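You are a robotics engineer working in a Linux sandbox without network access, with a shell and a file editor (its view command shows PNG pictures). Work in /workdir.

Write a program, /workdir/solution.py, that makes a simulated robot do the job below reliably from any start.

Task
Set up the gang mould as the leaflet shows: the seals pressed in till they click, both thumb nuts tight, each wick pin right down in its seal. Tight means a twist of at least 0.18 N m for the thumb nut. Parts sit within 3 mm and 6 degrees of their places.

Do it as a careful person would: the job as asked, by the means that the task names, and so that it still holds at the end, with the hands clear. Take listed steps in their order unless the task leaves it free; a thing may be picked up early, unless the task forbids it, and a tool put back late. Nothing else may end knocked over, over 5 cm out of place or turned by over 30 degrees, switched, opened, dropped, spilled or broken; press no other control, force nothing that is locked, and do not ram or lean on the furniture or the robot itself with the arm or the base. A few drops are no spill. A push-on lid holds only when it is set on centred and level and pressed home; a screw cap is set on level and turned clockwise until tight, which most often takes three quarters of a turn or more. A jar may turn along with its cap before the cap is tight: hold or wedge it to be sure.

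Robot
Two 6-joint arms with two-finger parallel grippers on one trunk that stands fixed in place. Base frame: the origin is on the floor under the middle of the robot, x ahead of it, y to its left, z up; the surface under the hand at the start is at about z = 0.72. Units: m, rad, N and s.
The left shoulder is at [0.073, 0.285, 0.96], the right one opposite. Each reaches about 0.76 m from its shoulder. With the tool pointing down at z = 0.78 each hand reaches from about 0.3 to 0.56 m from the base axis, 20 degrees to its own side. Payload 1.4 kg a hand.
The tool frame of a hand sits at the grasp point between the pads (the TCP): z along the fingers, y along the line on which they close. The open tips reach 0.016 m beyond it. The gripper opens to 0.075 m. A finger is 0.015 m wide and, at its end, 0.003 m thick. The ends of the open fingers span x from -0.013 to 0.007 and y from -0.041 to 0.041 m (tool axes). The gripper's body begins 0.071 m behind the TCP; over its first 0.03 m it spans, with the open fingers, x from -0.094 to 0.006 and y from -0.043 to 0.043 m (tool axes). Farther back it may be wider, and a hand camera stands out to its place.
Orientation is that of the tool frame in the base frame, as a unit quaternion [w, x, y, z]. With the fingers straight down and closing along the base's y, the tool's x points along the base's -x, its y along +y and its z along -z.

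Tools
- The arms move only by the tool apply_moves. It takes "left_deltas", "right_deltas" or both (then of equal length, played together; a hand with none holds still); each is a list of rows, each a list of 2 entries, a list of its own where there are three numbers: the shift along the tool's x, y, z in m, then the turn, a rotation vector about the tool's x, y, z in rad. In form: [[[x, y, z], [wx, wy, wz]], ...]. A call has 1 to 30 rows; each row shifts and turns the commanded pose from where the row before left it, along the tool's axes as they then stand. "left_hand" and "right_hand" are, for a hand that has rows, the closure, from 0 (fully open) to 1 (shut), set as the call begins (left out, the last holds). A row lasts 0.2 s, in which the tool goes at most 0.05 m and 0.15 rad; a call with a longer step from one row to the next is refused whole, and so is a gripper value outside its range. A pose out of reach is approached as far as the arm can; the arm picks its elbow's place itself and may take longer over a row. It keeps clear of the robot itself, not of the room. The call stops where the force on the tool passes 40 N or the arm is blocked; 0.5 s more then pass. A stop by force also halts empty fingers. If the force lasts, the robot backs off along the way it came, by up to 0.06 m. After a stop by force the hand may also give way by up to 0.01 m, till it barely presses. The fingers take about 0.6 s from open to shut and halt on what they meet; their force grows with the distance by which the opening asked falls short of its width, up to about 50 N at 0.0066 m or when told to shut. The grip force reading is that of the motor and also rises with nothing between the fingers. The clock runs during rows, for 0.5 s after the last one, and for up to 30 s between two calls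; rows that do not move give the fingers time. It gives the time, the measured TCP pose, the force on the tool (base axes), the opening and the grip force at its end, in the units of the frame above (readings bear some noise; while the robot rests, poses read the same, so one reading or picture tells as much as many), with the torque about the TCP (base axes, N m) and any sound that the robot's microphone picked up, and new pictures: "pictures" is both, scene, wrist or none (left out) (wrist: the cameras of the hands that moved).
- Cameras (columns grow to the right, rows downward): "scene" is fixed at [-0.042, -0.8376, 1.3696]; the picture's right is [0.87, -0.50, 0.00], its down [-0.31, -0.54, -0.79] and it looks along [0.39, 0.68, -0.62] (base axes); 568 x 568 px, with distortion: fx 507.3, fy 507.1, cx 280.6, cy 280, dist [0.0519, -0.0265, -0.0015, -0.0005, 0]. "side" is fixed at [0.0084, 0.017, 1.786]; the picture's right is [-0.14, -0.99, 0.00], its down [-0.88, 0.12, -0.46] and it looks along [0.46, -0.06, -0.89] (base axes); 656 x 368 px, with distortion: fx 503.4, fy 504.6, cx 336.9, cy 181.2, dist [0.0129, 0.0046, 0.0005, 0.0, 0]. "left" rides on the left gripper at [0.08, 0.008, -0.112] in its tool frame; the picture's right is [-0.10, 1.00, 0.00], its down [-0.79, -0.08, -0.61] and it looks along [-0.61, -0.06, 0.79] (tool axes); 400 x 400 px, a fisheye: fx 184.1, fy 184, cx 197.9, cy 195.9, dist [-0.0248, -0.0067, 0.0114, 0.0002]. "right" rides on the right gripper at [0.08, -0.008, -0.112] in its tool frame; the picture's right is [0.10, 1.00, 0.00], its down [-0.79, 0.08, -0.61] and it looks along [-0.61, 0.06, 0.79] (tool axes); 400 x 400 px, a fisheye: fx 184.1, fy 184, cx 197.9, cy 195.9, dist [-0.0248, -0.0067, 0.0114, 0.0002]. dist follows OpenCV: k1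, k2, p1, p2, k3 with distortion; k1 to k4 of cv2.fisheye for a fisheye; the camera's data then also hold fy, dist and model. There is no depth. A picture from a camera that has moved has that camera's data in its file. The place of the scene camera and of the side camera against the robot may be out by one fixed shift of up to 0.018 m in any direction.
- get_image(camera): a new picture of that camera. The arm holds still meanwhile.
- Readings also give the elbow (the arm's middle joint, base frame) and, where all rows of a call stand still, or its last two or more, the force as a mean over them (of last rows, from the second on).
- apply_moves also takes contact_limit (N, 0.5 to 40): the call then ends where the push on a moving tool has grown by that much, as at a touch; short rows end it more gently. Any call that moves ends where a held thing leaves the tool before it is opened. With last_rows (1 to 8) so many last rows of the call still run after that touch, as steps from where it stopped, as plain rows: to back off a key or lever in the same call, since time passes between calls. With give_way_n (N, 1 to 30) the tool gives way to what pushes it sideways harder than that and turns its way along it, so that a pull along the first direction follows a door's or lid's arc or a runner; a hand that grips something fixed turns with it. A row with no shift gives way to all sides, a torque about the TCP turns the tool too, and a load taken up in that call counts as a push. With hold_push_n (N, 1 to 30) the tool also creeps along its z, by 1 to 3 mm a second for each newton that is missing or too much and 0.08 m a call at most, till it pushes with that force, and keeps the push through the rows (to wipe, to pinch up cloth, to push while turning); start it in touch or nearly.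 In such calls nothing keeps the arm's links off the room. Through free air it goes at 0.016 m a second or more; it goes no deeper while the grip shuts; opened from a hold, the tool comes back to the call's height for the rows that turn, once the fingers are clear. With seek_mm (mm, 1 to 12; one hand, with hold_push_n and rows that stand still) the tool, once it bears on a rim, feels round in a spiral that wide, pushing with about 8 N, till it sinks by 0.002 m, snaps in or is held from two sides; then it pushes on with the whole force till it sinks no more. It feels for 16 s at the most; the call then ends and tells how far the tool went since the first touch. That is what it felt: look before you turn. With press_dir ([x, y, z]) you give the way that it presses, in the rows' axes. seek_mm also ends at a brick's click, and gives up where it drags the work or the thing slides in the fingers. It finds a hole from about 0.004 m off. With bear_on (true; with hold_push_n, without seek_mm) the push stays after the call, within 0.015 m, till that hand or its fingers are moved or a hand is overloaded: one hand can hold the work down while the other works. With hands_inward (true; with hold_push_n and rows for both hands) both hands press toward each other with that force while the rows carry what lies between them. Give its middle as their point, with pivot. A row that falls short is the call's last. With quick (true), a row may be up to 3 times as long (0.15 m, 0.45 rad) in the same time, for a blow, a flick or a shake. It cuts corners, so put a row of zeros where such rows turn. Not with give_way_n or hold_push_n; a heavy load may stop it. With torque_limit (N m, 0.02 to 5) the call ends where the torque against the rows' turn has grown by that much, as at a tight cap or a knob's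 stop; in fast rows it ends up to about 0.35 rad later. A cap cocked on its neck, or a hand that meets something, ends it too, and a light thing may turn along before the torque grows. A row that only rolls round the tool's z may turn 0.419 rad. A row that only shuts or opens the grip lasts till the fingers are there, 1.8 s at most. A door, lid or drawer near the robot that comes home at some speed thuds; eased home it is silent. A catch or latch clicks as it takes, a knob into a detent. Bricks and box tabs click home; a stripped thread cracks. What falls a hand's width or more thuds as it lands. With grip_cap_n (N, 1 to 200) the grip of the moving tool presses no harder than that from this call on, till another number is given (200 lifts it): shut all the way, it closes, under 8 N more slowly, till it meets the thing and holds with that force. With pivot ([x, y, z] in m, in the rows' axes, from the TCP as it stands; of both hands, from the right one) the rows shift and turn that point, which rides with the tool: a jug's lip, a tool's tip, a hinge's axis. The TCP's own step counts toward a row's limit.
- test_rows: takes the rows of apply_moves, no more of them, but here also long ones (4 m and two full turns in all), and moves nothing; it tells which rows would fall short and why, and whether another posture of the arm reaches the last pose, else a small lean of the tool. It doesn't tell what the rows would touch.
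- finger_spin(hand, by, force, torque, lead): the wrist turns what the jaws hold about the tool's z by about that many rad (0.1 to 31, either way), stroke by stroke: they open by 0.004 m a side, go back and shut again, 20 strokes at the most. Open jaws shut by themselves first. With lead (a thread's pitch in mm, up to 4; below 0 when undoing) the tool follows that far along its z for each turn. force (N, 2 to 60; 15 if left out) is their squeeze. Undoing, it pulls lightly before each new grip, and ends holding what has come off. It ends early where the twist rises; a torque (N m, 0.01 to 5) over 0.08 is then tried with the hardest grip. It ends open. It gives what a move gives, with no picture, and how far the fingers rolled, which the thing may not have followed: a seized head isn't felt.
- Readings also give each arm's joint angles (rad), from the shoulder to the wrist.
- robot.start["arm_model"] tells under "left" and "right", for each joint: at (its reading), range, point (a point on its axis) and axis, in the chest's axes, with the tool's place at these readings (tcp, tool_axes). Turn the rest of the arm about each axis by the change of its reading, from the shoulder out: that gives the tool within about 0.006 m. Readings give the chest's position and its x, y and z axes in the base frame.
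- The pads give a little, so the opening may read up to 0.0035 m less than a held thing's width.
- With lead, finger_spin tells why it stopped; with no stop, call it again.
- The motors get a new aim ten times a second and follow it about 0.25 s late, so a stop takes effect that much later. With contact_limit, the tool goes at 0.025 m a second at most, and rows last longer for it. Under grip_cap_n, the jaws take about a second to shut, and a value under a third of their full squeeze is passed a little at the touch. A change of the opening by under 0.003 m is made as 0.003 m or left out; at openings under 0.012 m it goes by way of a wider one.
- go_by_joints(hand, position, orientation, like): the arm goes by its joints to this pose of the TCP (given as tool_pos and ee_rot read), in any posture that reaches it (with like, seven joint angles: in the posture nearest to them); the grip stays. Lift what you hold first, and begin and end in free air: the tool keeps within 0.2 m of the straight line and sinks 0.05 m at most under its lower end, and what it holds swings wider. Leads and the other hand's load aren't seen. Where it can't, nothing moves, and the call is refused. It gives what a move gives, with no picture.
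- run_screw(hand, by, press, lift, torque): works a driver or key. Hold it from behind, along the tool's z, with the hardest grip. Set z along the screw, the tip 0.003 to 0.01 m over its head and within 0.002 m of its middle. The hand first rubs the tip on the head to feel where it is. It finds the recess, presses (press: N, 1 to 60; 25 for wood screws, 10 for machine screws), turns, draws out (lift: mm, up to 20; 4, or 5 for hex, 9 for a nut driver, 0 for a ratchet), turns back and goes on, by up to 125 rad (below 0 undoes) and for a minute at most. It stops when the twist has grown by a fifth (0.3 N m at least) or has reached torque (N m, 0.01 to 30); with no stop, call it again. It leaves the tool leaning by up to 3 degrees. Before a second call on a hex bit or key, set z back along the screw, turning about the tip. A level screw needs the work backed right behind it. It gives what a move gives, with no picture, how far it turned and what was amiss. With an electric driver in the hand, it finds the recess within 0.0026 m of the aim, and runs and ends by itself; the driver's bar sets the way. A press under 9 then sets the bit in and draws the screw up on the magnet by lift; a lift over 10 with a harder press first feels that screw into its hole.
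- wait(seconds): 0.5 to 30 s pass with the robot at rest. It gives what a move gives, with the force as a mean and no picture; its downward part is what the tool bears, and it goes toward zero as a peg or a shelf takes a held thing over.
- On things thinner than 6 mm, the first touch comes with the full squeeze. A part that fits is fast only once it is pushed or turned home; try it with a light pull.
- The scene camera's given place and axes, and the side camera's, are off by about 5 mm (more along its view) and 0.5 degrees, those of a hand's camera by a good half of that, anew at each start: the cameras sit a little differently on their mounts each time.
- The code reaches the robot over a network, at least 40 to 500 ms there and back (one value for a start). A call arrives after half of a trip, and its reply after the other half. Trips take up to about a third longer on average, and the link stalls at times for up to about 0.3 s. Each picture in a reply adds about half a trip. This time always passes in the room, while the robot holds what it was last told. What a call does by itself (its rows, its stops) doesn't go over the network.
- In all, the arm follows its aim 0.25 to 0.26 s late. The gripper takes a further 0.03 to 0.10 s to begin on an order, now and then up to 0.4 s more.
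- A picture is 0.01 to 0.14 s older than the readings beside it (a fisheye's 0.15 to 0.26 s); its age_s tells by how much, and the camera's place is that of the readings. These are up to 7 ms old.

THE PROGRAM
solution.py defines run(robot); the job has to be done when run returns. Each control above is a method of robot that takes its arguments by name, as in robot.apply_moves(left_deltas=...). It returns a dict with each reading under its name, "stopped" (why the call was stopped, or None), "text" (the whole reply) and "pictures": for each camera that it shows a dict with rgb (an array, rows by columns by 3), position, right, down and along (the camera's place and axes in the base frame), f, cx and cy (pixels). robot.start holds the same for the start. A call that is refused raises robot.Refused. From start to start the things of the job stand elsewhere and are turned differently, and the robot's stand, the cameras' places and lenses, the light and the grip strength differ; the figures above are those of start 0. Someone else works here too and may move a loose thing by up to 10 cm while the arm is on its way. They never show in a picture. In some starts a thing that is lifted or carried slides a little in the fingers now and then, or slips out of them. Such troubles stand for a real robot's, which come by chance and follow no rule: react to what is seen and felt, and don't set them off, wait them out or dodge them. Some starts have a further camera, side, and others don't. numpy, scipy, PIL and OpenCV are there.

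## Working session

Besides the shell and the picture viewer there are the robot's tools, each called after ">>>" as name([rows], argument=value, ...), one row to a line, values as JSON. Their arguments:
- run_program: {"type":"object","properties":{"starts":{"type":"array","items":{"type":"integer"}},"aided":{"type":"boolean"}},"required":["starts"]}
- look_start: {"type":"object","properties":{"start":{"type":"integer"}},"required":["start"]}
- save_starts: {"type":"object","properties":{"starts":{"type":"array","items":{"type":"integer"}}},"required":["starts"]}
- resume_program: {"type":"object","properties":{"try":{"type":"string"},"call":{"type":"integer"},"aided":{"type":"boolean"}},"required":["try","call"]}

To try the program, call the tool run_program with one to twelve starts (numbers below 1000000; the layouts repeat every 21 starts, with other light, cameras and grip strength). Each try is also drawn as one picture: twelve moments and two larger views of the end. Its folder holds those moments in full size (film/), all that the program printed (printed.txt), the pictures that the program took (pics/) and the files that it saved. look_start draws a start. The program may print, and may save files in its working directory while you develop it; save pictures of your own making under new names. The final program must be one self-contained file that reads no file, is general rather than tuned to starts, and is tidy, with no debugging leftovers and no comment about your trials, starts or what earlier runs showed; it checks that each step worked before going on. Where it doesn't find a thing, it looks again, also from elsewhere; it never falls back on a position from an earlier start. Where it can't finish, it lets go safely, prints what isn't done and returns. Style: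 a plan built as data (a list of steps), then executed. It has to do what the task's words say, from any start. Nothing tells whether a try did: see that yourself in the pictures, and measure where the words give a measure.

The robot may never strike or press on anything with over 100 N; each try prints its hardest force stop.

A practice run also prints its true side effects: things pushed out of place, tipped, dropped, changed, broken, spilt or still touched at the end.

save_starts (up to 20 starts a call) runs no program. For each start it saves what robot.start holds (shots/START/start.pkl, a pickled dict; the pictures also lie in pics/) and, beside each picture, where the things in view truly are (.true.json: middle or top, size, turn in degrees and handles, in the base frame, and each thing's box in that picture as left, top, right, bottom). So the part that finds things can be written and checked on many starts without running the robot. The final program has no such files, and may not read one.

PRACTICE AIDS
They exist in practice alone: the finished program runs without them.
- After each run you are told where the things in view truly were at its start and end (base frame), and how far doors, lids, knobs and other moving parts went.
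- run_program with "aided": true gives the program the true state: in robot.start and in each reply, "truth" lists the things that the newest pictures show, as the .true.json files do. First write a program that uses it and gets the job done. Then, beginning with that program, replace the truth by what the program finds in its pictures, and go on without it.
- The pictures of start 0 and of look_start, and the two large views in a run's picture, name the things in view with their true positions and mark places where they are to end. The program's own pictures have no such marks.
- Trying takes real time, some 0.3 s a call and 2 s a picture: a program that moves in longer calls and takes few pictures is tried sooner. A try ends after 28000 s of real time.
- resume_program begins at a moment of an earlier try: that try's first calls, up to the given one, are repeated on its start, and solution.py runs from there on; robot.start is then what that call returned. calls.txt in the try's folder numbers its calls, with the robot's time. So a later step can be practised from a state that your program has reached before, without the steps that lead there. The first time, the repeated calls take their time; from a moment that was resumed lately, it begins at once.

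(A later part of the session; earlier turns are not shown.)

```bash
cd /workdir && cat s/a_geometry.py s/b_shapes.py
```

```text
"""Sets up the gang mould: seals, tubes, clamp plate, thumb nuts, caps and wick pins.

Each hand first calibrates its camera against its own fingers, and its arm against the plate and the base.
Every part is then found in pictures, picked up, measured in the hand, steered into its place and checked.
Poses are 4x4 matrices in the base frame; units are m, rad and N.
"""
from contextlib import suppress
from copy import copy
from dataclasses import dataclass, replace
from itertools import product

import cv2
import numpy as np
from scipy.ndimage import gaussian_filter1d
from scipy.spatial.transform import Rotation

# ---------------------------------------------------------------- geometry

X, Y, Z = np.eye(3)
MM = 0.001
DEG = np.pi / 180
TABLE = 0.72


class Trouble(Exception):
    """An action did not work out; the text says how."""


class OutOfReach(Trouble):
    """No hand can get at a part."""


def turn(axis, angle):
    """Rotation about axis 0, 1 or 2, for one angle or an array of them."""
    angle = np.asarray(angle, float)
    T = np.broadcast_to(np.eye(4), angle.shape + (4, 4)).copy()
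    i, j = (axis + 1) % 3, (axis + 2) % 3
    T[..., i, i] = T[..., j, j] = np.cos(angle)
    T[..., j, i] = np.sin(angle)
    T[..., i, j] = -np.sin(angle)
    return T


def shift(vector):
    vector = np.asarray(vector, float)
    T = np.broadcast_to(np.eye(4), vector.shape[:-1] + (4, 4)).copy()
    T[..., :3, 3] = vector
    return T


def rigid(six):
    """The pose that a shift and a rotation vector stand for."""
    six = np.array(six, float)
    T = shift(six[..., :3])
    T[..., :3, :3] = Rotation.from_rotvec(six[..., 3:]).as_matrix()
    return T


def six_of(T):
    return np.concatenate([T[..., :3, 3], Rotation.from_matrix(T[..., :3, :3]).as_rotvec()], -1)


inv = np.linalg.inv


def norm(vectors):
    return np.linalg.norm(vectors, axis=-1)


def place_of(T):
    return T[..., :3, 3]


def carry(T, points):
    """Points of a frame, seen from outside it; T may be a stack of poses."""
    points = np.asarray(points, float)
    if points.ndim == 1:
        return T[..., :3, :3] @ points + place_of(T)
    return points @ np.swapaxes(T[..., :3, :3], -1, -2) + place_of(T)[..., None, :]


def standing(x, y, z=TABLE, yaw=0.0):
    return shift(np.stack(np.broadcast_arrays(x, y, z), -1)) @ turn(2, yaw)


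def yaw_of(T):
    return np.arctan2(T[..., 1, 0], T[..., 0, 0])


def tilt_of(T):
    return np.arccos(np.clip(T[..., 2, 2], -1, 1))


def spread(xy, z, tilt, yaw):
    """Covariance of a pose from its standard deviations."""
    return np.diag(np.square([xy, xy, z, tilt, tilt, yaw]))


# ---------------------------------------------------------------- the arm's kinematics

SHOULDER = {"left": np.array([0.06, 0.3, 0.96]), "right": np.array([0.06, -0.3, 0.96])}
UPPER_ARM, FOREARM, FOREARM_BEND = 0.264, np.hypot(0.245, 0.06), np.arctan2(0.06, 0.245)
LINKS = shift([[0, 0, 0], [0.02, 0, 0], [0, 0, UPPER_ARM], [0.245, 0, 0.06], [0, 0, -0.074], [0, 0, 0]])
JOINT_AXES = (2, 1, 1, 1, 0, 2)
JOINT_ZEROS = np.array([0, 0, 1, 1, 0, 0]) * np.pi / 2
JOINT_LIMITS = np.array([[-2.0, -1.536, 0.035, -1.536, -1.536, -2.059], [2.0, 2.059, 3.054, 1.536, 1.536, 2.059]])
JOINT_STIFFNESS = np.array([80, 80, 80, 10, 10, 10.0])
FINGERS_DOWN = turn(1, np.pi)
FLANGE_TO_TOOL = FINGERS_DOWN @ shift([0.044, 0, 0.1663])


def leaning(yaw, pitch):
    """Tool orientation: the fingers point `pitch` off the vertical toward `yaw` and close on a level line."""
    return turn(2, yaw) @ turn(1, -np.asarray(pitch)) @ FINGERS_DOWN


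def joint_frames(side, q):
    """The frames of the six joints, then the tool's."""
    T, frames = shift(SHOULDER[side]), []
    for j in range(6):
        T = T @ LINKS[j] @ turn(JOINT_AXES[j], q[..., j] - JOINT_ZEROS[j])
        frames.append(T)
    return frames + [T @ FLANGE_TO_TOOL]


def forward(side, q):
    return joint_frames(side, q)[-1]


def inverse(side, T):
    """Joint angles for tool poses; NaN where a pose is too far away."""
    flange = T @ inv(FLANGE_TO_TOOL)
    wrist = place_of(flange) - SHOULDER[side]
    azimuth = np.arctan2(wrist[..., 1], wrist[..., 0])
    local = turn(2, -azimuth) @ flange
    pitch = np.arctan2(-local[..., 0, 2], local[..., 2, 2])
    roll = np.arcsin(np.clip(-local[..., 1, 2], -1, 1))
    spin = np.arctan2(local[..., 1, 0], local[..., 1, 1])
    out = norm(wrist[..., :2]) - 0.074 * np.sin(pitch) - 0.02
    up = wrist[..., 2] + 0.074 * np.cos(pitch)
    cosine = (out ** 2 + up ** 2 - UPPER_ARM ** 2 - FOREARM ** 2) / (2 * UPPER_ARM * FOREARM)
    bend = np.arccos(np.where(abs(cosine) < 1, cosine, np.nan))
    lift = np.arctan2(out, up) - np.arctan2(FOREARM * np.sin(bend), UPPER_ARM + FOREARM * np.cos(bend))
    elbow = bend + FOREARM_BEND
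    return np.stack([azimuth, lift, elbow, np.pi - lift - elbow - pitch, roll, spin], -1)


def joint_room(q):
    """How far the joints are from their limits and from a stretched elbow; negative if out of reach."""
    room = np.minimum(q - JOINT_LIMITS[0], JOINT_LIMITS[1] - q).min(-1)
    return np.nan_to_num(np.minimum(room, (q[..., 2] - FOREARM_BEND - 0.2) / 2), nan=-1.0)


def levers(side, q, point):
    """Motion of a point that rides on the tool (three rows) and the tool's turn (three rows) per joint."""
    frames = joint_frames(side, q)
    axes = np.stack([frames[j][..., :3, JOINT_AXES[j]] for j in range(6)], -2)
    pivots = np.stack([place_of(frame) for frame in frames[:6]], -2)
    return np.swapaxes(np.concatenate([np.cross(axes, point[..., None, :] - pivots), axes], -1), -1, -2)


# ---------------------------------------------------------------- shapes of the parts and of the hand

PLAIN = np.zeros(3)  # an edge with any change of colour; the others name the colour that lies inside it
BLUISH = np.array([-1, 0, 1]) / np.sqrt(2)
REDDISH = np.array([1, -2, 0]) / np.sqrt(5)
GREENISH = np.array([-3, 5, -2]) / np.sqrt(38)
BRASSY = np.array([0, 0, -1])
DARK = -np.ones(3) / np.sqrt(3)
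ANY, FAR, NEAR = 0, -1, 1  # an edge counts from all sides, or only on the side away from or toward the camera


def edge_rows(points, tangents, outwards, tint, side):
    columns = [points, tangents, outwards, tint, [side]]
    return np.hstack([np.broadcast_to(c, (len(points), np.shape(c)[-1])) for c in columns])


def rim(radius, z, tint, side=ANY, y=0.0, count=32):
    """A level circle; with a negative radius it is the rim of a hole."""
    angles = (np.arange(count) + 0.5) * 2 * np.pi / count
    out = np.stack([np.cos(angles), np.sin(angles), 0 * angles], 1)
    return edge_rows([0, y, z] + abs(radius) * out, np.cross(Z, out), np.sign(radius) * out, tint, side)


def stroke(a, b, outward, tint, side=ANY, step=0.005):
    a, b = np.array(a, float), np.array(b, float)
    count = max(2, round(norm(b - a) / step))
    points = a + (np.arange(count)[:, None] + 0.5) / count * (b - a)
    return edge_rows(points, (b - a) / norm(b - a), outward, tint, side)


def border(hx, hy, z, tint, side=ANY, corner=0.006):
    """A level rectangle without its corners."""
    return np.vstack([stroke([s * hx, corner - hy, z], [s * hx, hy - corner, z], s * X, tint, side) for s in (-1, 1)]
                     + [stroke([corner - hx, s * hy, z], [hx - corner, s * hy, z], s * Y, tint, side, 0.003)
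                        for s in (-1, 1)])


def drum(radius, z0, z1, y=0.0, x=0.0):
    return [x, y, 0, 0, radius, z0, z1]


def block(hx, hy, z0, z1, x=0.0, y=0.0):
    return [x, y, hx, hy, 0, z0, z1]


class Shape:
    """A rigid thing in its own frame, whose origin is the middle of its foot.

    `solids` (drums and blocks) give its bulk. `edges` and `flanks` (radius, z0, z1, y, tint of a round wall)
    give what a camera sees of it.
    """

    def __init__(self, solids, edges=(), flanks=()):
        self.solids = np.array(solids, float).reshape(-1, 7)
        self.edges = np.vstack([np.zeros((0, 13)), *edges])
        self.flanks = list(flanks)

    def distance(self, points):
        """Signed distance of points from the bulk."""
        p, s = points[..., None, :], self.solids
        dx, dy = abs(p[..., 0] - s[:, 0]) - s[:, 2], abs(p[..., 1] - s[:, 1]) - s[:, 3]
        out = np.hypot(np.maximum(dx, 0), np.maximum(dy, 0)) + np.minimum(np.maximum(dx, dy), 0) - s[:, 4]
        up = np.maximum(s[:, 5] - p[..., 2], p[..., 2] - s[:, 6])
        return (np.hypot(np.maximum(out, 0), np.maximum(up, 0)) + np.minimum(np.maximum(out, up), 0)).min(-1)

    def hides(self, eye, points, margin=0.0):
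        """Which of the points lie behind the bulk."""
        s, ray = self.solids, (points - eye)[:, None] + 1e-9
        reach = s[:, 2:4] + s[:, 4:5]
        low, high = np.c_[s[:, :2] - reach, s[:, 5]] - margin, np.c_[s[:, :2] + reach, s[:, 6]] + margin
        a, b = (low - eye) / ray, (high - eye) / ray
        first, last = np.maximum(np.minimum(a, b).max(-1), 0), np.minimum(np.maximum(a, b).min(-1), 1)
        axis, flat = s[:, :2] - eye[:2], ray[..., :2]
        nearest = np.clip((axis * flat).sum(-1) / (flat ** 2).sum(-1), first, last)
        return ((first < last) & ((s[:, 4] == 0) | (norm(nearest[..., None] * flat - axis) < s[:, 4] + margin))).any(1)

    def outline(self, eye):
        """The edges that can be seen from a point."""
        facing = ((eye - self.edges[:, :3]) * self.edges[:, 6:9]).sum(1)
        rows = [self.edges[facing * self.edges[:, 12] >= 0]]
        for radius, z0, z1, y, tint in self.flanks:
            dx, dy = eye[0], eye[1] - y
            if np.hypot(dx, dy) > 1.2 * radius:
                for angle in np.arctan2(dy, dx) + np.array([-1, 1]) * np.arccos(radius / np.hypot(dx, dy)):
                    out = np.array([np.cos(angle), np.sin(angle), 0])
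                    rows.append(stroke([0, y, z0] + radius * out, [0, y, z1] + radius * out, out, tint, step=0.003))
        rows = np.vstack(rows)
        return rows[~self.hides(eye, rows[:, :3], -0.3 * MM)]


class Tumbled(Shape):
    """A round part that may lie any way up. Its edges are its silhouette, in pictures that are keyed to its colour.

    `middle` is the height on its axis about which it is turned, and `holes` has the height, the side (1 for
    the top, -1 for the foot) and the radius of each dark hole on the axis.
    """

    def __init__(self, shape, middle, holes=()):
        rims = []
        for (radius, *ends), end in product(shape.solids[:, 4:], (0, 1)):
            rims.append(rim(radius, ends[end], -DARK, count=8 + int(2 * radius / MM)))
            rims[-1][:, 8] = 2 * end - 1
        super().__init__(shape.solids, rims, [(*solid, 0, -DARK) for solid in shape.solids[:, 4:]])
        self.middle, self.holes, self.length = middle, holes, shape.solids[:, 6].max()

    def outline(self, eye):
        rows = super().outline(eye)
        rays = rows[:, :3] - eye
        across = np.cross(rays, rows[:, 3:6])
        rows[:, 6:9] = across * (np.sign((across * rows[:, 6:9]).sum(1)) / (norm(across) + 1e-12))[:, None]
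        return rows[~self.hides(eye, eye + 2 * (rays + 0.4 * MM * rows[:, 6:9]))]

    def lying(self, tilt):
        """Its pose on a floor through the origin, with the axis tilted that far and the middle over the origin."""
        lowest = (self.solids[:, 5:] * np.cos(tilt) - self.solids[:, 4:5] * np.sin(tilt)).min()
        return shift([-self.middle * np.sin(tilt), 0, -lowest]) @ turn(1, tilt)


POCKETS = (np.arange(4) - 1.5) * 0.054
POSTS = np.array([-0.14, 0.14])
BASE_TOP, POST_TOP, STUD_TOP = 0.016, 0.0965, 0.1335
PLATE_REST = TABLE + 0.012

BASE = Shape([block(0.04, 0.16, 0, BASE_TOP)] + [drum(0.01, 0, POST_TOP, y) for y in POSTS]
             + [drum(0.004, POST_TOP, STUD_TOP, y) for y in POSTS],
             [border(0.0402, 0.1599, BASE_TOP, BLUISH)]
             + [rim(-0.0199, BASE_TOP, PLAIN, y=y, count=24) for y in POCKETS])
PLATE = Shape([block(0.028, 0.158, 0, 0.008)],
              [border(0.0278, 0.1578, 0.008, BLUISH, FAR)]
              + [rim(-0.0195, 0.008, BLUISH, FAR, y, 24) for y in POCKETS]
              + [rim(-0.0041, 0.008, BLUISH, FAR, y, 8) for y in POSTS])
SEAL = Shape([drum(0.019, 0, 0.007), drum(0.0156, 0.007, 0.015), drum(0.013, 0.015, 0.0166)],
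             [rim(0.019, 0, REDDISH, NEAR), rim(0.019, 0.007, REDDISH, FAR), rim(0.0141, 0.0166, REDDISH, FAR),
              rim(0.0156, 0.00704, PLAIN, NEAR)],
             [(0.019, 0, 0.007, 0, REDDISH), (0.0156, 0.009, 0.015, 0, REDDISH)])
TUBE = Shape([drum(0.019, 0, 0.102), drum(0.0228, 0.073, 0.076), drum(0.017, 0.102, 0.104)],
             [rim(-0.0157, 0.104, -DARK), rim(0.019, 0.102, PLAIN, NEAR), rim(0.02275, 0.076, PLAIN),
              rim(0.019, 0.0761, PLAIN, NEAR), rim(0.019, 0, PLAIN, NEAR)],
             [(0.019, 0.078, 0.101, 0, PLAIN), (0.019, 0.002, 0.07, 0, PLAIN)])
HUB_TOP = 0.019
CAP = Shape([drum(0.023, 0, 0.0156), drum(0.0065, 0.0156, HUB_TOP)],
            [rim(0.0229, 0, GREENISH, NEAR), rim(0.0229, 0.0156, GREENISH, FAR), rim(-0.0195, 0.0156, PLAIN, FAR)],
            [(0.0229, 0, 0.0156, 0, GREENISH)])
NUT = Shape([drum(0.0146, 0.0075, 0.0204), drum(0.0081, 0, 0.0075)],
            [rim(0.0146, 0.0075, BRASSY, NEAR), rim(0.0146, 0.0204, PLAIN), rim(-0.004, 0.0204, -DARK, count=12),
             rim(0.0081, 0, PLAIN, NEAR, count=16)],
            [(0.0146, 0.0075, 0.0204, 0, BRASSY), (0.0081, 0, 0.0075, 0, PLAIN)])
PIN = Shape([drum(0.0064, 0.129, 0.1457), drum(0.0015, 0, 0.129)],
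            [rim(0.0064, 0.129, DARK, NEAR, count=12), rim(0.0064, 0.1457, DARK, FAR, count=12)],
            [(0.0064, 0.129, 0.1457, 0, DARK), (0.0017, 0.008, 0.126, 0, DARK)])
RACKED_PIN = Shape(PIN.solids, [PIN.edges], [PIN.flanks[0], (0.0017, 0.045, 0.126, 0, DARK)])
PIN_POINT = 0.0015  # the height at which the rod is last seen
RACK = Shape([block(0.014, 0.09, 0, 0.04)])
MOULD = Shape([block(0.028, 0.158, 0, 0.125), block(0.023, 0.104, 0, 0.136)])
REST = Shape([block(0.036, 0.004, -0.012, 0, y=y) for y in (-0.117, 0.117)] + [block(0.005, 0.117, -0.012, -0.008)])
TRUNK = Shape([block(0.147, 0.42, 0.797, 0.851)] + [drum(0.05, 0.8, 1.044, y, x=0.049) for y in (-0.3, 0.3)])
RACK_HOLES = (np.arange(4) - 1.5) * 0.046
LEAFLET_LEAN = turn(1, 30 * DEG)
LEAFLET = Shape([block(0.1, 0.214, 0, 0.297, x=0.1)],
                [stroke(-0.2126 * Y, 0.2126 * Y, -Z, BLUISH, step=0.01)]
                + [stroke(s * 0.2126 * Y, s * 0.2126 * Y + 0.09 * Z, s * Y, BLUISH) for s in (-1, 1)])

# A finger from its tip to its root: z, thickness and front edge, in the tool frame.
FINGER = MM * np.array([[16, 2.4, -4], [14, 2.6, -5.5], [7, 3.9, -11.5], [0, 5.1, -17.2], [-7, 6.2, -22.1],
                        [-14, 7.7, -26.5], [-22, 11, -31.6], [-34, 15.9, -39.5], [-46, 20.8, -66], [-56, 24, -92],
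                        [-71, 24, -94]])
TIP = np.array([0.003, 0, 0.012])  # the middle of the finger tips' round ends, in the tool frame
FINGER_BACK = 0.0064
CAMERA_MOUNT = {
    side: np.array([[0.0976 * s, -0.78694, -0.60926, 0.0801], [0.99522, 0.0773 * s, 0.05965 * s, y],
                    [0, -0.61217, 0.79072, z], [0, 0, 0, 1]])
    for side, s, y, z in (("left", -1, 0.0086, -0.1117), ("right", 1, -0.0069, -0.112))}


def finger_shape(opening):
    """The dark outline of both fingers as the hand's own camera sees it."""
    edges = []
    for s in (-1, 1):
        outer = [[FINGER_BACK - 0.0087 * z, s * (opening / 2 + thick), z] for z, thick, _ in FINGER[1:9]]
        inner = [[x * MM, s * opening / 2, z * MM]
                 for x, z in ((-6.84, 12), (-14.32, 4), (-21.47, -6), (-28.93, -18), (-38.14, -32))]
        for line, outward in ((outer, s * Y), (inner, -s * Y)):
            edges += [stroke(a, b, outward, DARK, step=0.0025) for a, b in zip(line, line[1:])]
    return Shape([], edges)


def hand_pieces(opening):
    """Corner points of convex pieces that make up the hand."""
    pieces = [np.array(list(product((-0.094, 0.012), (-0.05, 0.05), (-0.069, -0.101)))),
              np.array(list(product((-0.075, -0.012), (-0.033, 0.033), (-0.101, -0.22))))]
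    for s, upper in product((-1, 1), range(1, len(FINGER))):
        pieces.append(np.array([[x, s * (opening / 2 + y), z] for z, thick, front in FINGER[upper - 1:upper + 1]
                                for x in (front, FINGER_BACK) for y in (0, thick)]))
    return pieces


def hand_balls(opening):
    """Balls (x, y, z, radius) that fill the hand, with some margin on all but the fingers."""
    balls = [[x, s * (opening / 2 + thick / 2), z - 0.001, thick / 2] for s in (-1, 1) for z, thick, front in FINGER[1:-1]
             for x in np.linspace(front + thick / 2, FINGER_BACK - thick / 2, 4)]
    balls += [[x, y, -0.086, 0.022] for x in (-0.079, -0.044, -0.008) for y in (-0.033, 0, 0.033)]
    balls += [[-0.044, 0, z, 0.038] for z in (-0.125, -0.165, -0.205, -0.24)] + [[-0.09, 0, -0.175, 0.04]]
    balls += [[0.015, 0, -0.12, 0.02], [0.05, 0, -0.125, 0.02], [0.088, 0, -0.118, 0.027]]
    return np.array(balls)
```

```bash
cd /workdir && ./build.sh && cat tmp/dry.py && (python tmp/dry.py 0 1 2 3 4 5 6 7 8 9 10 > tmp/dryA.txt 2>&1 &) ; cd /workdir && (python tmp/dry.py 11 12 13 14 15 16 17 18 19 20 > tmp/dryB.txt 2>&1 &) ; cat s/c_vision.py
```

```text
2257 solution.py
# dry run of the plan on true layouts with an ideal arm and blind (always agreeing) vision: dry.py layout...
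import sys,pickle,os,glob,json,time,numpy as np
src=open('/workdir/solution.py').read(); log=pickle.load(open('/workdir/runs/007_start9/log.pkl','rb')); D='/workdir/tmp/rp%s'%sys.argv[1]; os.makedirs(D,exist_ok=True); os.chdir(D)
exec(src)
def fit(views,things,cov,scales,frame=None,blockers=()): return Match(things[0][1] if frame is None else frame,cov.copy(),100,1.)
def sight(*a,**k): return None
def pull_to_rod_end(*a): return 0
def spot_share(*a): return 1
def keep_view(v): pass
def checkpoint(*a): pass
View.mask_hand=lambda *a:None
def note(*a):
    if not a[0].startswith(' '): OUT.append(a)
def truths(s):
    out={}
    for f in glob.glob('/workdir/shots/%d/pics/*.true.json'%(s%21)):
        for t in json.load(open(f))['things']: out[(t['name'],tuple(t['centre']))]=t
    return list(out.values())
class Fake:
    class Refused(Exception): pass
    n=0
    start=dict(log[36][2]); last=dict(start); pics={**log[35][2]['pictures'],**[e for e in log[1:] if 'left' in e[2].get('pictures',{})][0][2]['pictures']}
    def __getattr__(s,name):
        def f(**kw):
            r=dict(s.last); r['stopped']=None; r['text']=''; s.n+=1
            for h in SHOULDER:
                if h+'_deltas' in kw:
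                    arm=sys._getframe(1).f_locals['self']; T=forward(h,arm.command); k=3 if kw.get('quick') else 1
                    for row in kw[h+'_deltas']: assert norm(row[0])<=.05*k and norm(row[1])<=.15*k,row
                    frames=[]; fr=sys._getframe(2)
                    while fr: frames.append(fr); fr=fr.f_back
                    names=[f.f_code.co_name for f in frames]
                    if 'press' in names and 'press_seal' in names and 'insert' in names: r['text']='heard: snap'
                    if names[1]=='play' and 'press' not in names:
                        T=forward(h,np.array(frames[2].f_locals['q'] if 'wiggle' in names else frames[1].f_locals['aims'][-1])); x,y,z,w=Rotation.from_matrix(T[:3,:3]).as_quat(); r[h+'_ee_rot']=[w,x,y,z]; r[h+'_tool_pos']=place_of(T)
                    r['pictures']=s.pics; r['clock']+=.2*len(kw[h+'_deltas'])+.5
                    if 'torque_limit' in kw: r['stopped']='the torque grew'
                    if arm.closure<1: r[h+'_gripper_width']=.075*(1-arm.closure)
                    elif 'grip' in names and 'pick' in names: r[h+'_gripper_width']=[f.f_locals['kind'].width for f in frames if 'kind' in f.f_locals][0]
            s.last=r; return r
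        return f
import signal
def alarm(*a): raise KeyError("timeout "+"".join(traceback.format_stack()[-7:-1]))
signal.signal(signal.SIGALRM,alarm)
for s in map(int,sys.argv[1:]):
    signal.alarm(70); np.random.seed(s)
    OUT=[]; t0=time.time(); robot=Fake(); job=Job(robot); T=truths(s); K={'tip seal':SEALS,'mould tube':TUBES,'centring cap':CAPS}
    for a in job.arms:
        a.errors=0*a.errors; a.aim=a.command=posture(a,*PARK); a.play([a.aim])
    p=[t for t in T if t['name']=='clamp plate'][0]['centre']; job.rest=standing(*p[:2],PLATE_REST); job.base=standing(p[0]+.135,p[1]); job.rack=job.base@shift([.085,-.3,0])
    job.leaflet=job.base@shift([.13 if s==0 else .105,0,0])@LEAFLET_LEAN
    job.parts=[Part(PLATES,job.rest)]+[Part(PINS,job.rack@shift([0,y,.004])) for y in RACK_HOLES]+[Part(K[t['name']],standing(*t['centre'][:2])) for t in T if t['name'] in K]
    for kind,n,side in ((SEALS,4,1),(TUBES,4,1),(CAPS,4,-1),(NUTS,2,-1)):
        while sum(q.kind is kind for q in job.parts)<n:
            xy=np.array([np.random.uniform(.28,.5),side*np.random.uniform(.2,.5)])
            if min(sh.distance(carry(inv(ps),[*xy,.73])) for sh,ps in job.obstacles())>.05: job.parts.append(Part(kind,standing(*xy)))
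    try:
        for step in PLAN[1:]: step.action(job,*step.arguments)
    except Exception as e: OUT.append(("FAIL",step.text,str(e),[f.name for f in traceback.extract_tb(e.__traceback__)][1:]))
    line_=[]
    for o in OUT:
        if o[0]=='move': line_.append('%s%s%.1f/%d%s'%(o[1][0],o[2][0].upper(),o[3][0],o[3][1],'' if o[5] is True else '>'))
        elif o[0]!='stroke': line_.append(str(o))
    print(s,round(robot.last['clock']),round(time.time()-t0),' '.join(line_),flush=True)
# ---------------------------------------------------------------- pictures


class View:
    """A picture of a hand camera, with the arm's joints at that moment and the camera's pose."""

    def __init__(self, picture, side, q, opening):
        self.rgb = np.asarray(picture["rgb"], np.uint8)
        self.focal = np.array([picture["f"], picture["fy"]])
        self.centre = np.array([picture["cx"], picture["cy"]])
        self.bend = np.r_[np.array(picture["dist"])[::-1], 1]
        self.side, self.q, self.opening = side, q, opening
        self.pose = forward(side, q) @ CAMERA_MOUNT[side]
        self.clear = np.zeros(self.rgb.shape[:2], np.uint8)
        half = len(self.clear) // 2
        cv2.circle(self.clear, (half, half), half - 6, 1, -1)

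    def mask_hand(self, mount):
        """Marks the pixels that the hand itself covers."""
        hand = np.zeros_like(self.clear)
        for corners in hand_pieces(self.opening):
            mix = np.linspace(0, 1, 5)[:, None, None, None]
            points = (mix * corners[:, None] + (1 - mix) * corners).reshape(-1, 3)
            pixels = self.lens(carry(inv(mount), points))
            cv2.fillConvexPoly(hand, cv2.convexHull(np.round(pixels).astype(np.int32)), 1)
        self.clear[cv2.dilate(hand, np.ones((5, 5), np.uint8)) > 0] = 0

    def keyed(self, colour):
        """The same view with a picture that is the brighter the more it has of a colour."""
        view, logs = copy(self), np.log(cv2.GaussianBlur(self.rgb.astype(np.float32), (0, 0), 0.6) + 8)
        view.rgb = np.dstack([40 * colour(*np.moveaxis(logs, -1, 0))] * 3)
        return view

    def lens(self, points):
        off_axis = np.hypot(points[..., 0], points[..., 1]) + 1e-12
        angle = np.minimum(np.arctan2(off_axis, points[..., 2]), 1.7)
        scale = angle * np.polyval(self.bend, angle ** 2) / off_axis
        return points[..., :2] * scale[..., None] * self.focal + self.centre

    def project(self, points):
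        return self.lens((points - self.eye) @ self.pose[:3, :3])

    @property
    def eye(self):
        return place_of(self.pose)

    def shows(self, pixels):
        column, row = np.moveaxis(np.clip(np.round(pixels).astype(int), 0, len(self.clear) - 1), -1, 0)
        return self.clear[row, column] > 0

    def sample(self, pixels):
        """Colours at a two-dimensional array of pixel positions."""
        return cv2.remap(np.asarray(self.rgb, np.float32), pixels.astype(np.float32), None, cv2.INTER_CUBIC,
                         borderMode=cv2.BORDER_REPLICATE)


@dataclass
class Match:
    """A fitted pose, its covariance, the number of edge points in view and the share of them that fit."""
    pose: np.ndarray
    covariance: np.ndarray
    count: int
    support: float


def edge_offsets(view, pixels, normals, tints, scale):
    """How far along its normal each edge point finds its edge in the picture, and how strong that edge is."""
    steps = np.arange(-max(4, 2.5 * scale), max(4, 2.5 * scale) + 0.1, 0.5)
    across = pixels[:, None] + steps[:, None] * normals[:, None]
    along = (normals[:, ::-1] * [-1, 1])[:, None]
    colours = sum(view.sample(across + k * along) for k in (-1, 0, 1)) / 3
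    slope = -2 * gaussian_filter1d(colours, 1.2, axis=1, order=1)
    response = np.where(tints.any(1)[:, None], np.einsum("nsc,nc->ns", slope, tints), norm(slope))
    before, here, after = response[:, :-2], response[:, 1:-1], response[:, 2:]
    peaks = np.where((here > before) & (here >= after) & (here > 2), here, 0)
    best = np.arange(len(peaks)), np.argmax(np.sqrt(peaks) * np.exp(-(steps[1:-1] / scale) ** 2 / 2), 1)
    curve = np.minimum(before[best] - 2 * here[best] + after[best], -1e-6)
    offsets = steps[1:-1][best[1]] + 0.25 * (before[best] - after[best]) / curve
    return np.where(peaks[best] > 0, offsets, 9.0), peaks[best]


def visible_edges(view, shape, pose, blockers):
    """Points, tangents, outward directions and tints of the edges that a view should show."""
    rows = shape.outline(carry(inv(pose), view.eye))
    points = carry(pose, rows[:, :3])
    keep = view.shows(view.project(points))
    for other, where in blockers:
        back = inv(where)
        keep &= ~other.hides(carry(back, view.eye), carry(back, points), 1.5 * MM)
    return points[keep], rows[keep, 3:6] @ pose[:3, :3].T, rows[keep, 6:9] @ pose[:3, :3].T, rows[keep, 9:12]


def fit(views, things, covariance, scales, frame=None, blockers=()):
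    """Moves (shape, pose) pairs as one body till their edges lie on those of the views.

    The covariance tells how far they may move, in `frame` (by default that of the first). `scales` are
    the widths in pixels of the successive searches. Returns where that frame went.
    """
    frame = things[0][1] if frame is None else frame
    stiffness, six = inv(covariance), np.zeros(6)
    for scale in scales:
        moved = frame @ rigid(six)
        slopes, offsets, strengths = [np.zeros((0, 6))], [np.zeros(0)], [np.zeros(0)]
        for view, (shape, pose) in product(views, things):
            others = [blocker for blocker in blockers if blocker[1] is not pose]
            points, tangents, outwards, tints = visible_edges(view, shape, moved @ inv(frame) @ pose, others)
            if not len(points):
                continue
            pixels = view.project(points)
            flow = np.stack([view.project(points + 1e-5 * axis) - pixels for axis in (X, Y, Z)], -1) / 1e-5
            normals = np.einsum("nij,nj->ni", flow, tangents)[:, ::-1] * [-1, 1]
            normals *= (np.sign(np.einsum("ni,nij,nj->n", normals, flow, outwards)) / (norm(normals) + 1e-9))[:, None]
            offset, strength = edge_offsets(view, pixels, normals, tints, scale)
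            pull = np.einsum("ni,nij->nj", normals, flow) @ frame[:3, :3]
            slopes.append(np.hstack([pull, np.cross((points - place_of(moved)) @ frame[:3, :3], pull)]))
            offsets.append(offset)
            strengths.append(strength)
        slopes, offsets, strengths = map(np.concatenate, (slopes, offsets, strengths))
        step = np.zeros(6)
        for _ in range(5):
            misfit = (offsets - slopes @ step) / (0.5 * scale)
            weighted = slopes.T * strengths / (strengths + 6) / (1 + misfit ** 2) ** 2 / (0.5 * scale) ** 2
            step = np.linalg.solve(weighted @ slopes + stiffness, weighted @ offsets - stiffness @ six)
        six = six + step
    fitting = (strengths > 3) & (abs(offsets - slopes @ step) < 0.7)
    return Match(frame @ rigid(six), inv(weighted @ slopes + stiffness), len(fitting),
                 fitting.sum() / max(len(fitting), 1))


def best_fit(view, bodies, covariance, frame, blockers, leaps):
    """Fits the likeliest of some (shape, pose) pairs; if none fits well, begins anew after each leap in `frame`."""
    def best(starts):
        return max((fit([view], [(shape, start @ inv(frame) @ pose)], covariance, (4, 3, 2, 1.5, 1), start, blockers)
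                    for start, (shape, pose) in product(starts, bodies)), key=lambda match: match.support)

    near = best([frame])
    far = best(frame @ leaps) if near.support < 0.68 else near
    return far if far.support > near.support + 0.2 else near


def contrast(views, shape, poses, reach=3 * MM, most=120):
    """For each trial pose, how well the shape's tinted edges show in the views, from -1 to 1."""
    total, count = np.zeros(len(poses)), np.full(len(poses), 10.0)
    for view in views:
        rows = shape.outline(carry(inv(poses[len(poses) // 2]), view.eye))
        rows = rows[rows[:, 9:12].any(1)]
        rows = rows[::len(rows) // most + 1]
        inside, outside = (view.project(carry(poses, rows[:, :3] + s * reach * rows[:, 6:9])) for s in (-1, 1))
        seen = view.shows(inside) & view.shows(outside)
        total += (np.tanh(((view.sample(inside) - view.sample(outside)) * rows[:, 9:12]).sum(-1) / 20) * seen).sum(1)
        count += seen.sum(1)
    return total / count


def hole_shows(view, pose, holes):
    """Positive if the hole that should face the camera is seen, negative if it is not, and 0 if none should."""
    eye = carry(inv(pose), view.eye)
    for z, side, radius in holes:
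        if side * (eye[2] - z) > 0.45 * norm(eye):
            rings = np.vstack([rim(ring, z, PLAIN, count=12)[:, :3] for ring in (0.4 * radius, 1.2 * radius + MM)])
            pixels = view.project(carry(pose, rings)) + np.array(list(product((-1, 0, 1), repeat=2)))[:, None]
            inner, outer = np.split(np.log(np.maximum(view.sample(pixels), 0).sum(-1) + 30), 2, axis=1)
            return np.clip((np.quantile(outer, 0.3, axis=1) - inner.mean(1)).max() / 0.2, 0, 1.5) - 0.6
    return 0.0


def collar_shows(view, pose):
    """From -1 to 1: how much clearer a line runs across a tube at its collar than as far from the other end."""
    eye, sharpness = carry(inv(pose), view.eye), []
    sides = 0.02 * turn(2, np.arctan2(eye[1], eye[0]) + np.linspace(-0.7, 0.7, 7))[:, None, :3, 0]
    for height in (0.0745, 0.0295):
        pixels = view.project(carry(pose, sides + (height + np.arange(-12, 12, 0.5) * MM)[:, None] * Z))
        if view.shows(pixels).all(1).sum() < 3:
            return 0.0
        brightness = np.log(np.maximum(view.sample(pixels), 0).sum(-1) + 30)[view.shows(pixels).all(1)]
        sharpness.append(np.median(abs(gaussian_filter1d(brightness, 1.5, order=2))[:, 4:-4].max(1)))
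    return (sharpness[0] - sharpness[1]) / (sum(sharpness) + 1e-3)


def rod_end(view, pose, guess):
    """The height on a pin at which the dark line of its rod ends in the picture; None if that is not plain to see."""
    heights = guess + np.arange(32, -26, -0.5) * MM
    across = np.cross(pose[:3, 2], place_of(pose) - view.eye)
    offsets = np.array([-4.5, -3.5, -0.6, 0.6, 3.5, 4.5])[:, None] * MM * across / norm(across)
    pixels = view.project(carry(pose, heights[:, None] * Z)[:, None] + offsets)
    left, middle, right = np.log(np.maximum(view.sample(pixels), 0).sum(-1) + 30).reshape(-1, 3, 2).mean(-1).T
    ridge = np.minimum(left, right) - middle
    ends = np.arange(24, len(heights) - 16)
    above = np.array([ridge[end - 20:end].mean() for end in ends])
    below = np.array([abs(ridge[end:end + 16]).mean() for end in ends])
    best = (np.minimum(above, 0.15 + 0.2 * above) - below).argmax()
    around = slice(ends[best] - 8, ends[best] + 10)
    note('   rod', mm(heights[ends[best]] - guess), f2([above[best], below[best], np.ptp([left[around], right[around]])]))  #D
    if above[best] < 0.08 or below[best] > min(0.1, 0.4 * above[best]) or np.ptp([left[around], right[around]]) > 0.6:
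        return None
    half = np.cumsum(ridge[around] - above[best] / 2).argmax()
    return heights[around][half]


def pull_to_rod_end(view, match, pose):
    """Corrects the match of a pin at `pose` so that its rod ends where it is seen to; returns by how much."""
    ends = (rod_end(view, pose, PIN_POINT + guess) for guess in (0, 0.03, -0.03))
    seen = next((end for end in ends if end is not None), None)
    if seen is None:
        return np.inf
    end, axis = carry(pose, PIN_POINT * Z), pose[:3, 2]
    ray = (end - view.eye) / norm(end - view.eye)
    normal = axis - (axis @ ray) * ray
    slope = (np.array([normal, np.cross(end - place_of(match.pose), normal)]) @ match.pose[:3, :3]).ravel()
    gain = match.covariance @ slope / (slope @ match.covariance @ slope + (0.4 * MM * norm(normal)) ** 2)
    match.pose = match.pose @ rigid(gain * (normal @ axis) * (seen - PIN_POINT))
    return abs(seen - PIN_POINT)
```

```bash
cd /workdir && cat s/d_arm.py
```

```text
# ---------------------------------------------------------------- one arm

STILL = [[0, 0, 0], [0, 0, 0]]
FULL_OPENING = 0.075
# The balls (x, y, z, radius) that the robot's own guard keeps off its trunk.
GUARDED = MM * np.array([[x, s * y, z, radius] for s in (-1, 1) for x, y, z, radius in (
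    (99, 11, -127, 22), (-8, 45, -46, 37), (-59, 29, -226, 38), (-77, 55, -58, 29), (-5, 31, 3, 33), (-16, 0, -161, 46))])
SLACK = np.array([0.008, 0.014, 0.014, 0.012, -0.01, 0.01])  # more than a joint's aim can move before the joint follows
SHAKE = 0.012 * (-0.7) ** np.arange(6)[:, None] * np.array([1, 1, -1, 1, 1, 1])
ERROR_MEAN = np.array([0] * 6 + [0.026, 0, 0.09] + [0, 0, -0.003] + [0, 0, -0.003, 0, 0, 0])
ERROR_SPREAD = np.array([0.06, 0.02, 0.02] + [0.06] * 3 + [0.015, 0.015, 0.04] + [0.03, 0.03, 0.005]
                        + [0.001, 0.001, 0.002] + [0.005] * 3)


class Arm:
    """Moves one arm, and keeps a model of where its hand truly is for given readings.

    `errors` holds the joints' offsets (6), their sag under the hand's weight (3), a shift of the whole
    arm (3) and of the hand on its wrist (6).
    """

    def __init__(self, robot, side):
        self.robot, self.side = robot, side
        self.reading = robot.start
        self.aim = self.command = self.q
        self.closure = 0.0
        self.mount = CAMERA_MOUNT[side]
        self.errors = ERROR_MEAN
        self.sightings = []
        self.nearby = np.eye(4)
        self.part = self.hold = None
        self.weight = 0.0
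        self.trails = []
        self.setbacks = []  # tool poses at which something went wrong

    @property
    def q(self):
        w, x, y, z = self.reading[self.side + "_ee_rot"]
        T = shift(self.reading[self.side + "_tool_pos"])
        T[:3, :3] = Rotation.from_quat([x, y, z, w]).as_matrix()
        return inverse(self.side, T)

    @property
    def opening(self):
        return self.reading[self.side + "_gripper_width"]

    @property
    def holding(self):
        return self.part is not None and abs(self.opening - self.part.kind.width) < 0.006

    def joint_errors(self, q, errors):
        weight = -levers(self.side, q, carry(forward(self.side, q), [-0.044, 0, -0.12]))[..., 2, :]
        return errors[:6] + weight * np.r_[0, errors[6:9], 0, 0]

    def modelled_tool(self, q, errors):
        return shift(errors[9:12]) @ forward(self.side, q + self.joint_errors(q, errors)) @ rigid(errors[12:])

    def tool(self, q=None):
        """The true pose of the tool."""
        return self.nearby @ self.modelled_tool(self.q if q is None else q, self.errors)

    def camera(self, q=None):
        return self.tool(q) @ self.mount

    def joints_for(self, tool):
        """The readings at which the tool truly has these poses."""
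        q = inverse(self.side, inv(self.nearby @ shift(self.errors[9:12])) @ tool @ inv(rigid(self.errors[12:])))
        return q - self.joint_errors(q, self.errors)

    def room(self, q):
        """How far a posture is from the joints' limits and from the robot's trunk; negative if impossible."""
        room = np.array(joint_room(q))
        able = room > -0.1
        centres = carry(forward(self.side, q[able]), GUARDED[:, :3])
        room[able] = np.minimum(room[able], 8 * (TRUNK.distance(centres) - GUARDED[:, 3] - 0.003).min(-1))
        return room

    def calibrate_mount(self, views):
        """Finds the camera's place on the hand from the outline of the fingers."""
        for view in views:
            view.pose = self.mount
        match = fit(views, [(finger_shape(views[0].opening), np.eye(4))], spread(0.003, 0.003, 0.005, 0.005),
                    (8, 6, 4, 3, 2, 1.5, 1, 1), frame=self.mount)
        self.mount = self.mount @ inv(match.pose) @ self.mount
        for view in views:
            view.pose = self.camera(view.q)
            view.mask_hand(self.mount)

    def calibrate(self):
        """Fits `errors` to the camera poses that were measured in pictures."""
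        q, measured, noise = (np.array(column) for column in zip(*self.sightings))
        play = np.diag(np.square([0.002, 0.0015, 0.0015, 0.003, 0.002, 0.002]))
        for _ in range(5):
            back = inv(self.modelled_tool(q, self.errors) @ self.mount)
            misfit = six_of(back @ measured)
            slope = np.stack([six_of(back @ self.modelled_tool(q, self.errors + 1e-5 * step) @ self.mount) / 1e-5
                              for step in np.eye(18)], -1)
            weight = inv(2 * noise + slope[..., :6] @ play @ np.swapaxes(slope[..., :6], 1, 2))
            size = np.einsum("ni,nij,nj->n", misfit, weight, misfit)
            weight /= (1 + size / max(12, 2 * np.median(size)))[:, None, None] ** 2
            pull = np.swapaxes(slope, 1, 2) @ weight
            self.errors = self.errors + np.linalg.solve(
                (pull @ slope).sum(0) + np.diag(ERROR_SPREAD ** -2),
                np.einsum("nij,nj->i", pull, misfit) - (self.errors - ERROR_MEAN) / ERROR_SPREAD ** 2)

    def call(self, control, **arguments):
        try:
            self.reading = control(**arguments)
        except self.robot.Refused as refusal:
            raise Trouble(f"the {self.side} arm refused: {refusal}") from None
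        if self.part and "heard: snap" in self.reading["text"]:
            self.part.clicked = True
        return self.reading

    def send(self, rows, **options):
        options.update({self.side + "_deltas": rows, self.side + "_hand": self.closure})
        return self.call(self.robot.apply_moves, **options)

    def steps(self, path):
        """The shifts and turns of the tool from each posture of a path to the next."""
        poses = forward(self.side, path)
        return six_of(inv(poses[:-1]) @ poses[1:])

    def play(self, aims, rest=0, **options):
        """Gives the motors one aim per row, raised by what the load would pull it down."""
        if np.isnan(aims).any():
            raise Trouble(f"the {self.side} hand cannot reach")
        commands = self.pressing(np.vstack([aims] + [aims[-1]] * rest), TIP, self.weight * Z)
        stops = np.vstack([self.command, commands])
        steps = self.steps(stops) / (3 if options.get("quick") else 1)
        counts = np.maximum(norm(steps[:, :3]) / 0.048, norm(steps[:, 3:]) / 0.145).astype(int) + 1
        stops = np.vstack([stops[0]] + [np.linspace(a, b, n + 1)[1:] for a, b, n in zip(stops, stops[1:], counts)])
        rows = self.steps(stops).reshape(-1, 2, 3).tolist()
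        for first in range(0, len(rows), 30):
            reply = self.send(rows[first:first + 30], **options)
            halted = reply["stopped"] or next((key for key in reply if "as far as" in key), None)
            if halted:
                self.aim = self.command = self.q
                raise Trouble(f"the {self.side} arm stopped: {halted}")
        self.aim, self.command = np.array(aims[-1]), commands[-1]

    def glide(self, path, speed=0.2, rest=0):
        """Follows a path of joint angles from the present aim, with a soft start and stop."""
        path = np.vstack([self.aim, path])
        if np.isnan(path).any():
            raise Trouble(f"the {self.side} hand cannot reach")
        steps = self.steps(path)
        rows = np.r_[0, np.cumsum(np.maximum(norm(steps[:, :3]), 0.33 * norm(steps[:, 3:])) / (0.2 * speed) + 1e-9)]
        count = int(np.ceil(rows[-1])) + (2 if rows[-1] > 2 else 0)
        pace = np.minimum(np.minimum(np.arange(1, count + 1), np.arange(count, 0, -1)), 3)
        marks = np.cumsum(pace) / pace.sum() * rows[-1]
        self.play(np.stack([np.interp(marks, rows, joint) for joint in path.T], 1), rest)

    def anchor(self, q):
        """Goes to these joints by an absolute command, after which the aim is known exactly."""
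        T = forward(self.side, q)
        x, y, z, w = Rotation.from_matrix(T[:3, :3]).as_quat().tolist()
        self.call(self.robot.go_by_joints, hand=self.side, position=place_of(T).tolist(), orientation=[w, x, y, z])
        self.aim = self.command = np.array(q)

    def slide(self, tool, speed=0.08):
        """Takes the tool on a straight line to a true pose."""
        path = self.joints_for(line(self.tool(), tool))
        if (self.room(path) < -0.07).any():
            raise Trouble(f"the {self.side} hand cannot reach")
        self.glide(path + np.linspace(1, 0, len(path) + 1)[1:, None] * (self.aim - self.q), speed)

    def settle(self, tool, tolerance=1.3 * MM):
        """Shakes the friction out of the joints till the finger tips rest where that pose puts them."""
        goal, trails = self.joints_for(tool), []
        while len(trails) < 4 and norm((carry(self.tool(), TIP) - carry(tool, TIP)) * [1, 1, 0.7]) > tolerance:
            aim = goal + np.sum(trails, 0) / (len(trails) + 1)
            with suppress(Trouble):
                self.play(np.vstack([aim + SHAKE, aim]))
            trails.append(aim - self.q)
        note('   settle', len(trails), mm(carry(self.tool(), TIP) - carry(tool, TIP)))  #D

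    @property
    def trail(self):
        """How far the joints have lately stayed behind their aim on the way down."""
        return np.mean(self.trails[-5:], 0) if self.trails else np.zeros(6)

    def come_down(self, tool, rise=0.014):
        """Rises and comes down to a true pose with all joints sliding, so that they trail alike each time."""
        goal = self.joints_for(tool)
        above = self.joints_for(shift(rise * Z) @ tool) - goal
        sense = np.where([0, 1, 1, 1, 0, 0], np.sign(above), np.sign(SLACK))
        start = sense * np.maximum(abs(above), abs(SLACK))
        self.play(goal + self.trail + np.vstack([above, np.outer([1, 0.65, 0.35, 0.12, 0], start)]))
        self.trails.append(self.aim - self.q)

    def go_on_down(self, tool, speed=0.015):
        """Carries on straight down from where `come_down` ended."""
        self.glide(self.joints_for(line(self.tool(self.aim - self.trail), tool)) + self.trail, speed)

    def pressing(self, q, point, force):
        """The aim at which the arm, held at joints q, presses with that force at a point of the tool."""
        lever = levers(self.side, q, carry(forward(self.side, q), point))[..., :3, :]
        return q + (np.asarray(force)[..., None] * lever).sum(-2) / JOINT_STIFFNESS

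    def press(self, q, point, force):
        """Presses down with that force, as straight as the soft joints allow."""
        lever = levers(self.side, q, carry(forward(self.side, q), point))[:3]
        stiffest = np.linalg.solve(lever / JOINT_STIFFNESS @ lever.T, Z)
        for share in np.linspace(0, 1, 6):
            aim = self.pressing(q, point, -force * (share * stiffest / stiffest[2] + (1 - share) * Z))
            lag = six_of(inv(forward(self.side, q)) @ forward(self.side, aim))
            if norm(lag[:3]) < 0.088 and norm(lag[3:]) < 0.22:
                break
        note('   press', force, f2(share), mm(norm(lag[:3])), mm(norm(lag[3:])), f2(stiffest / stiffest[2]))  #D
        self.glide([aim], 0.1)

    def wiggle(self, q, point, down, sideways):
        """Presses down lightly while a sideways push goes round and round and the wrist turns to and fro."""
        rows = np.arange(14)
        swell = np.sin(np.linspace(0.3, np.pi, len(rows)))
        push, angles = sideways * swell, rows * 2 * np.pi / 5
        aims = self.pressing(q, point, np.c_[push * np.cos(angles), push * np.sin(angles), 0 * push - down])
        aims[:, 5] += 0.022 * swell * np.sin(rows * 2 * np.pi / 3.5)
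        self.play(aims)

    def grip(self, force):
        self.closure = 1.0
        self.send([STILL] * 3, grip_cap_n=force)

    def open_to(self, opening):
        self.closure = float(np.clip(1 - opening / FULL_OPENING, 0, 1))

    def snap(self):
        picture = self.send([STILL], pictures="wrist")["pictures"][self.side]
        return View(picture, self.side, self.q, self.opening)
```

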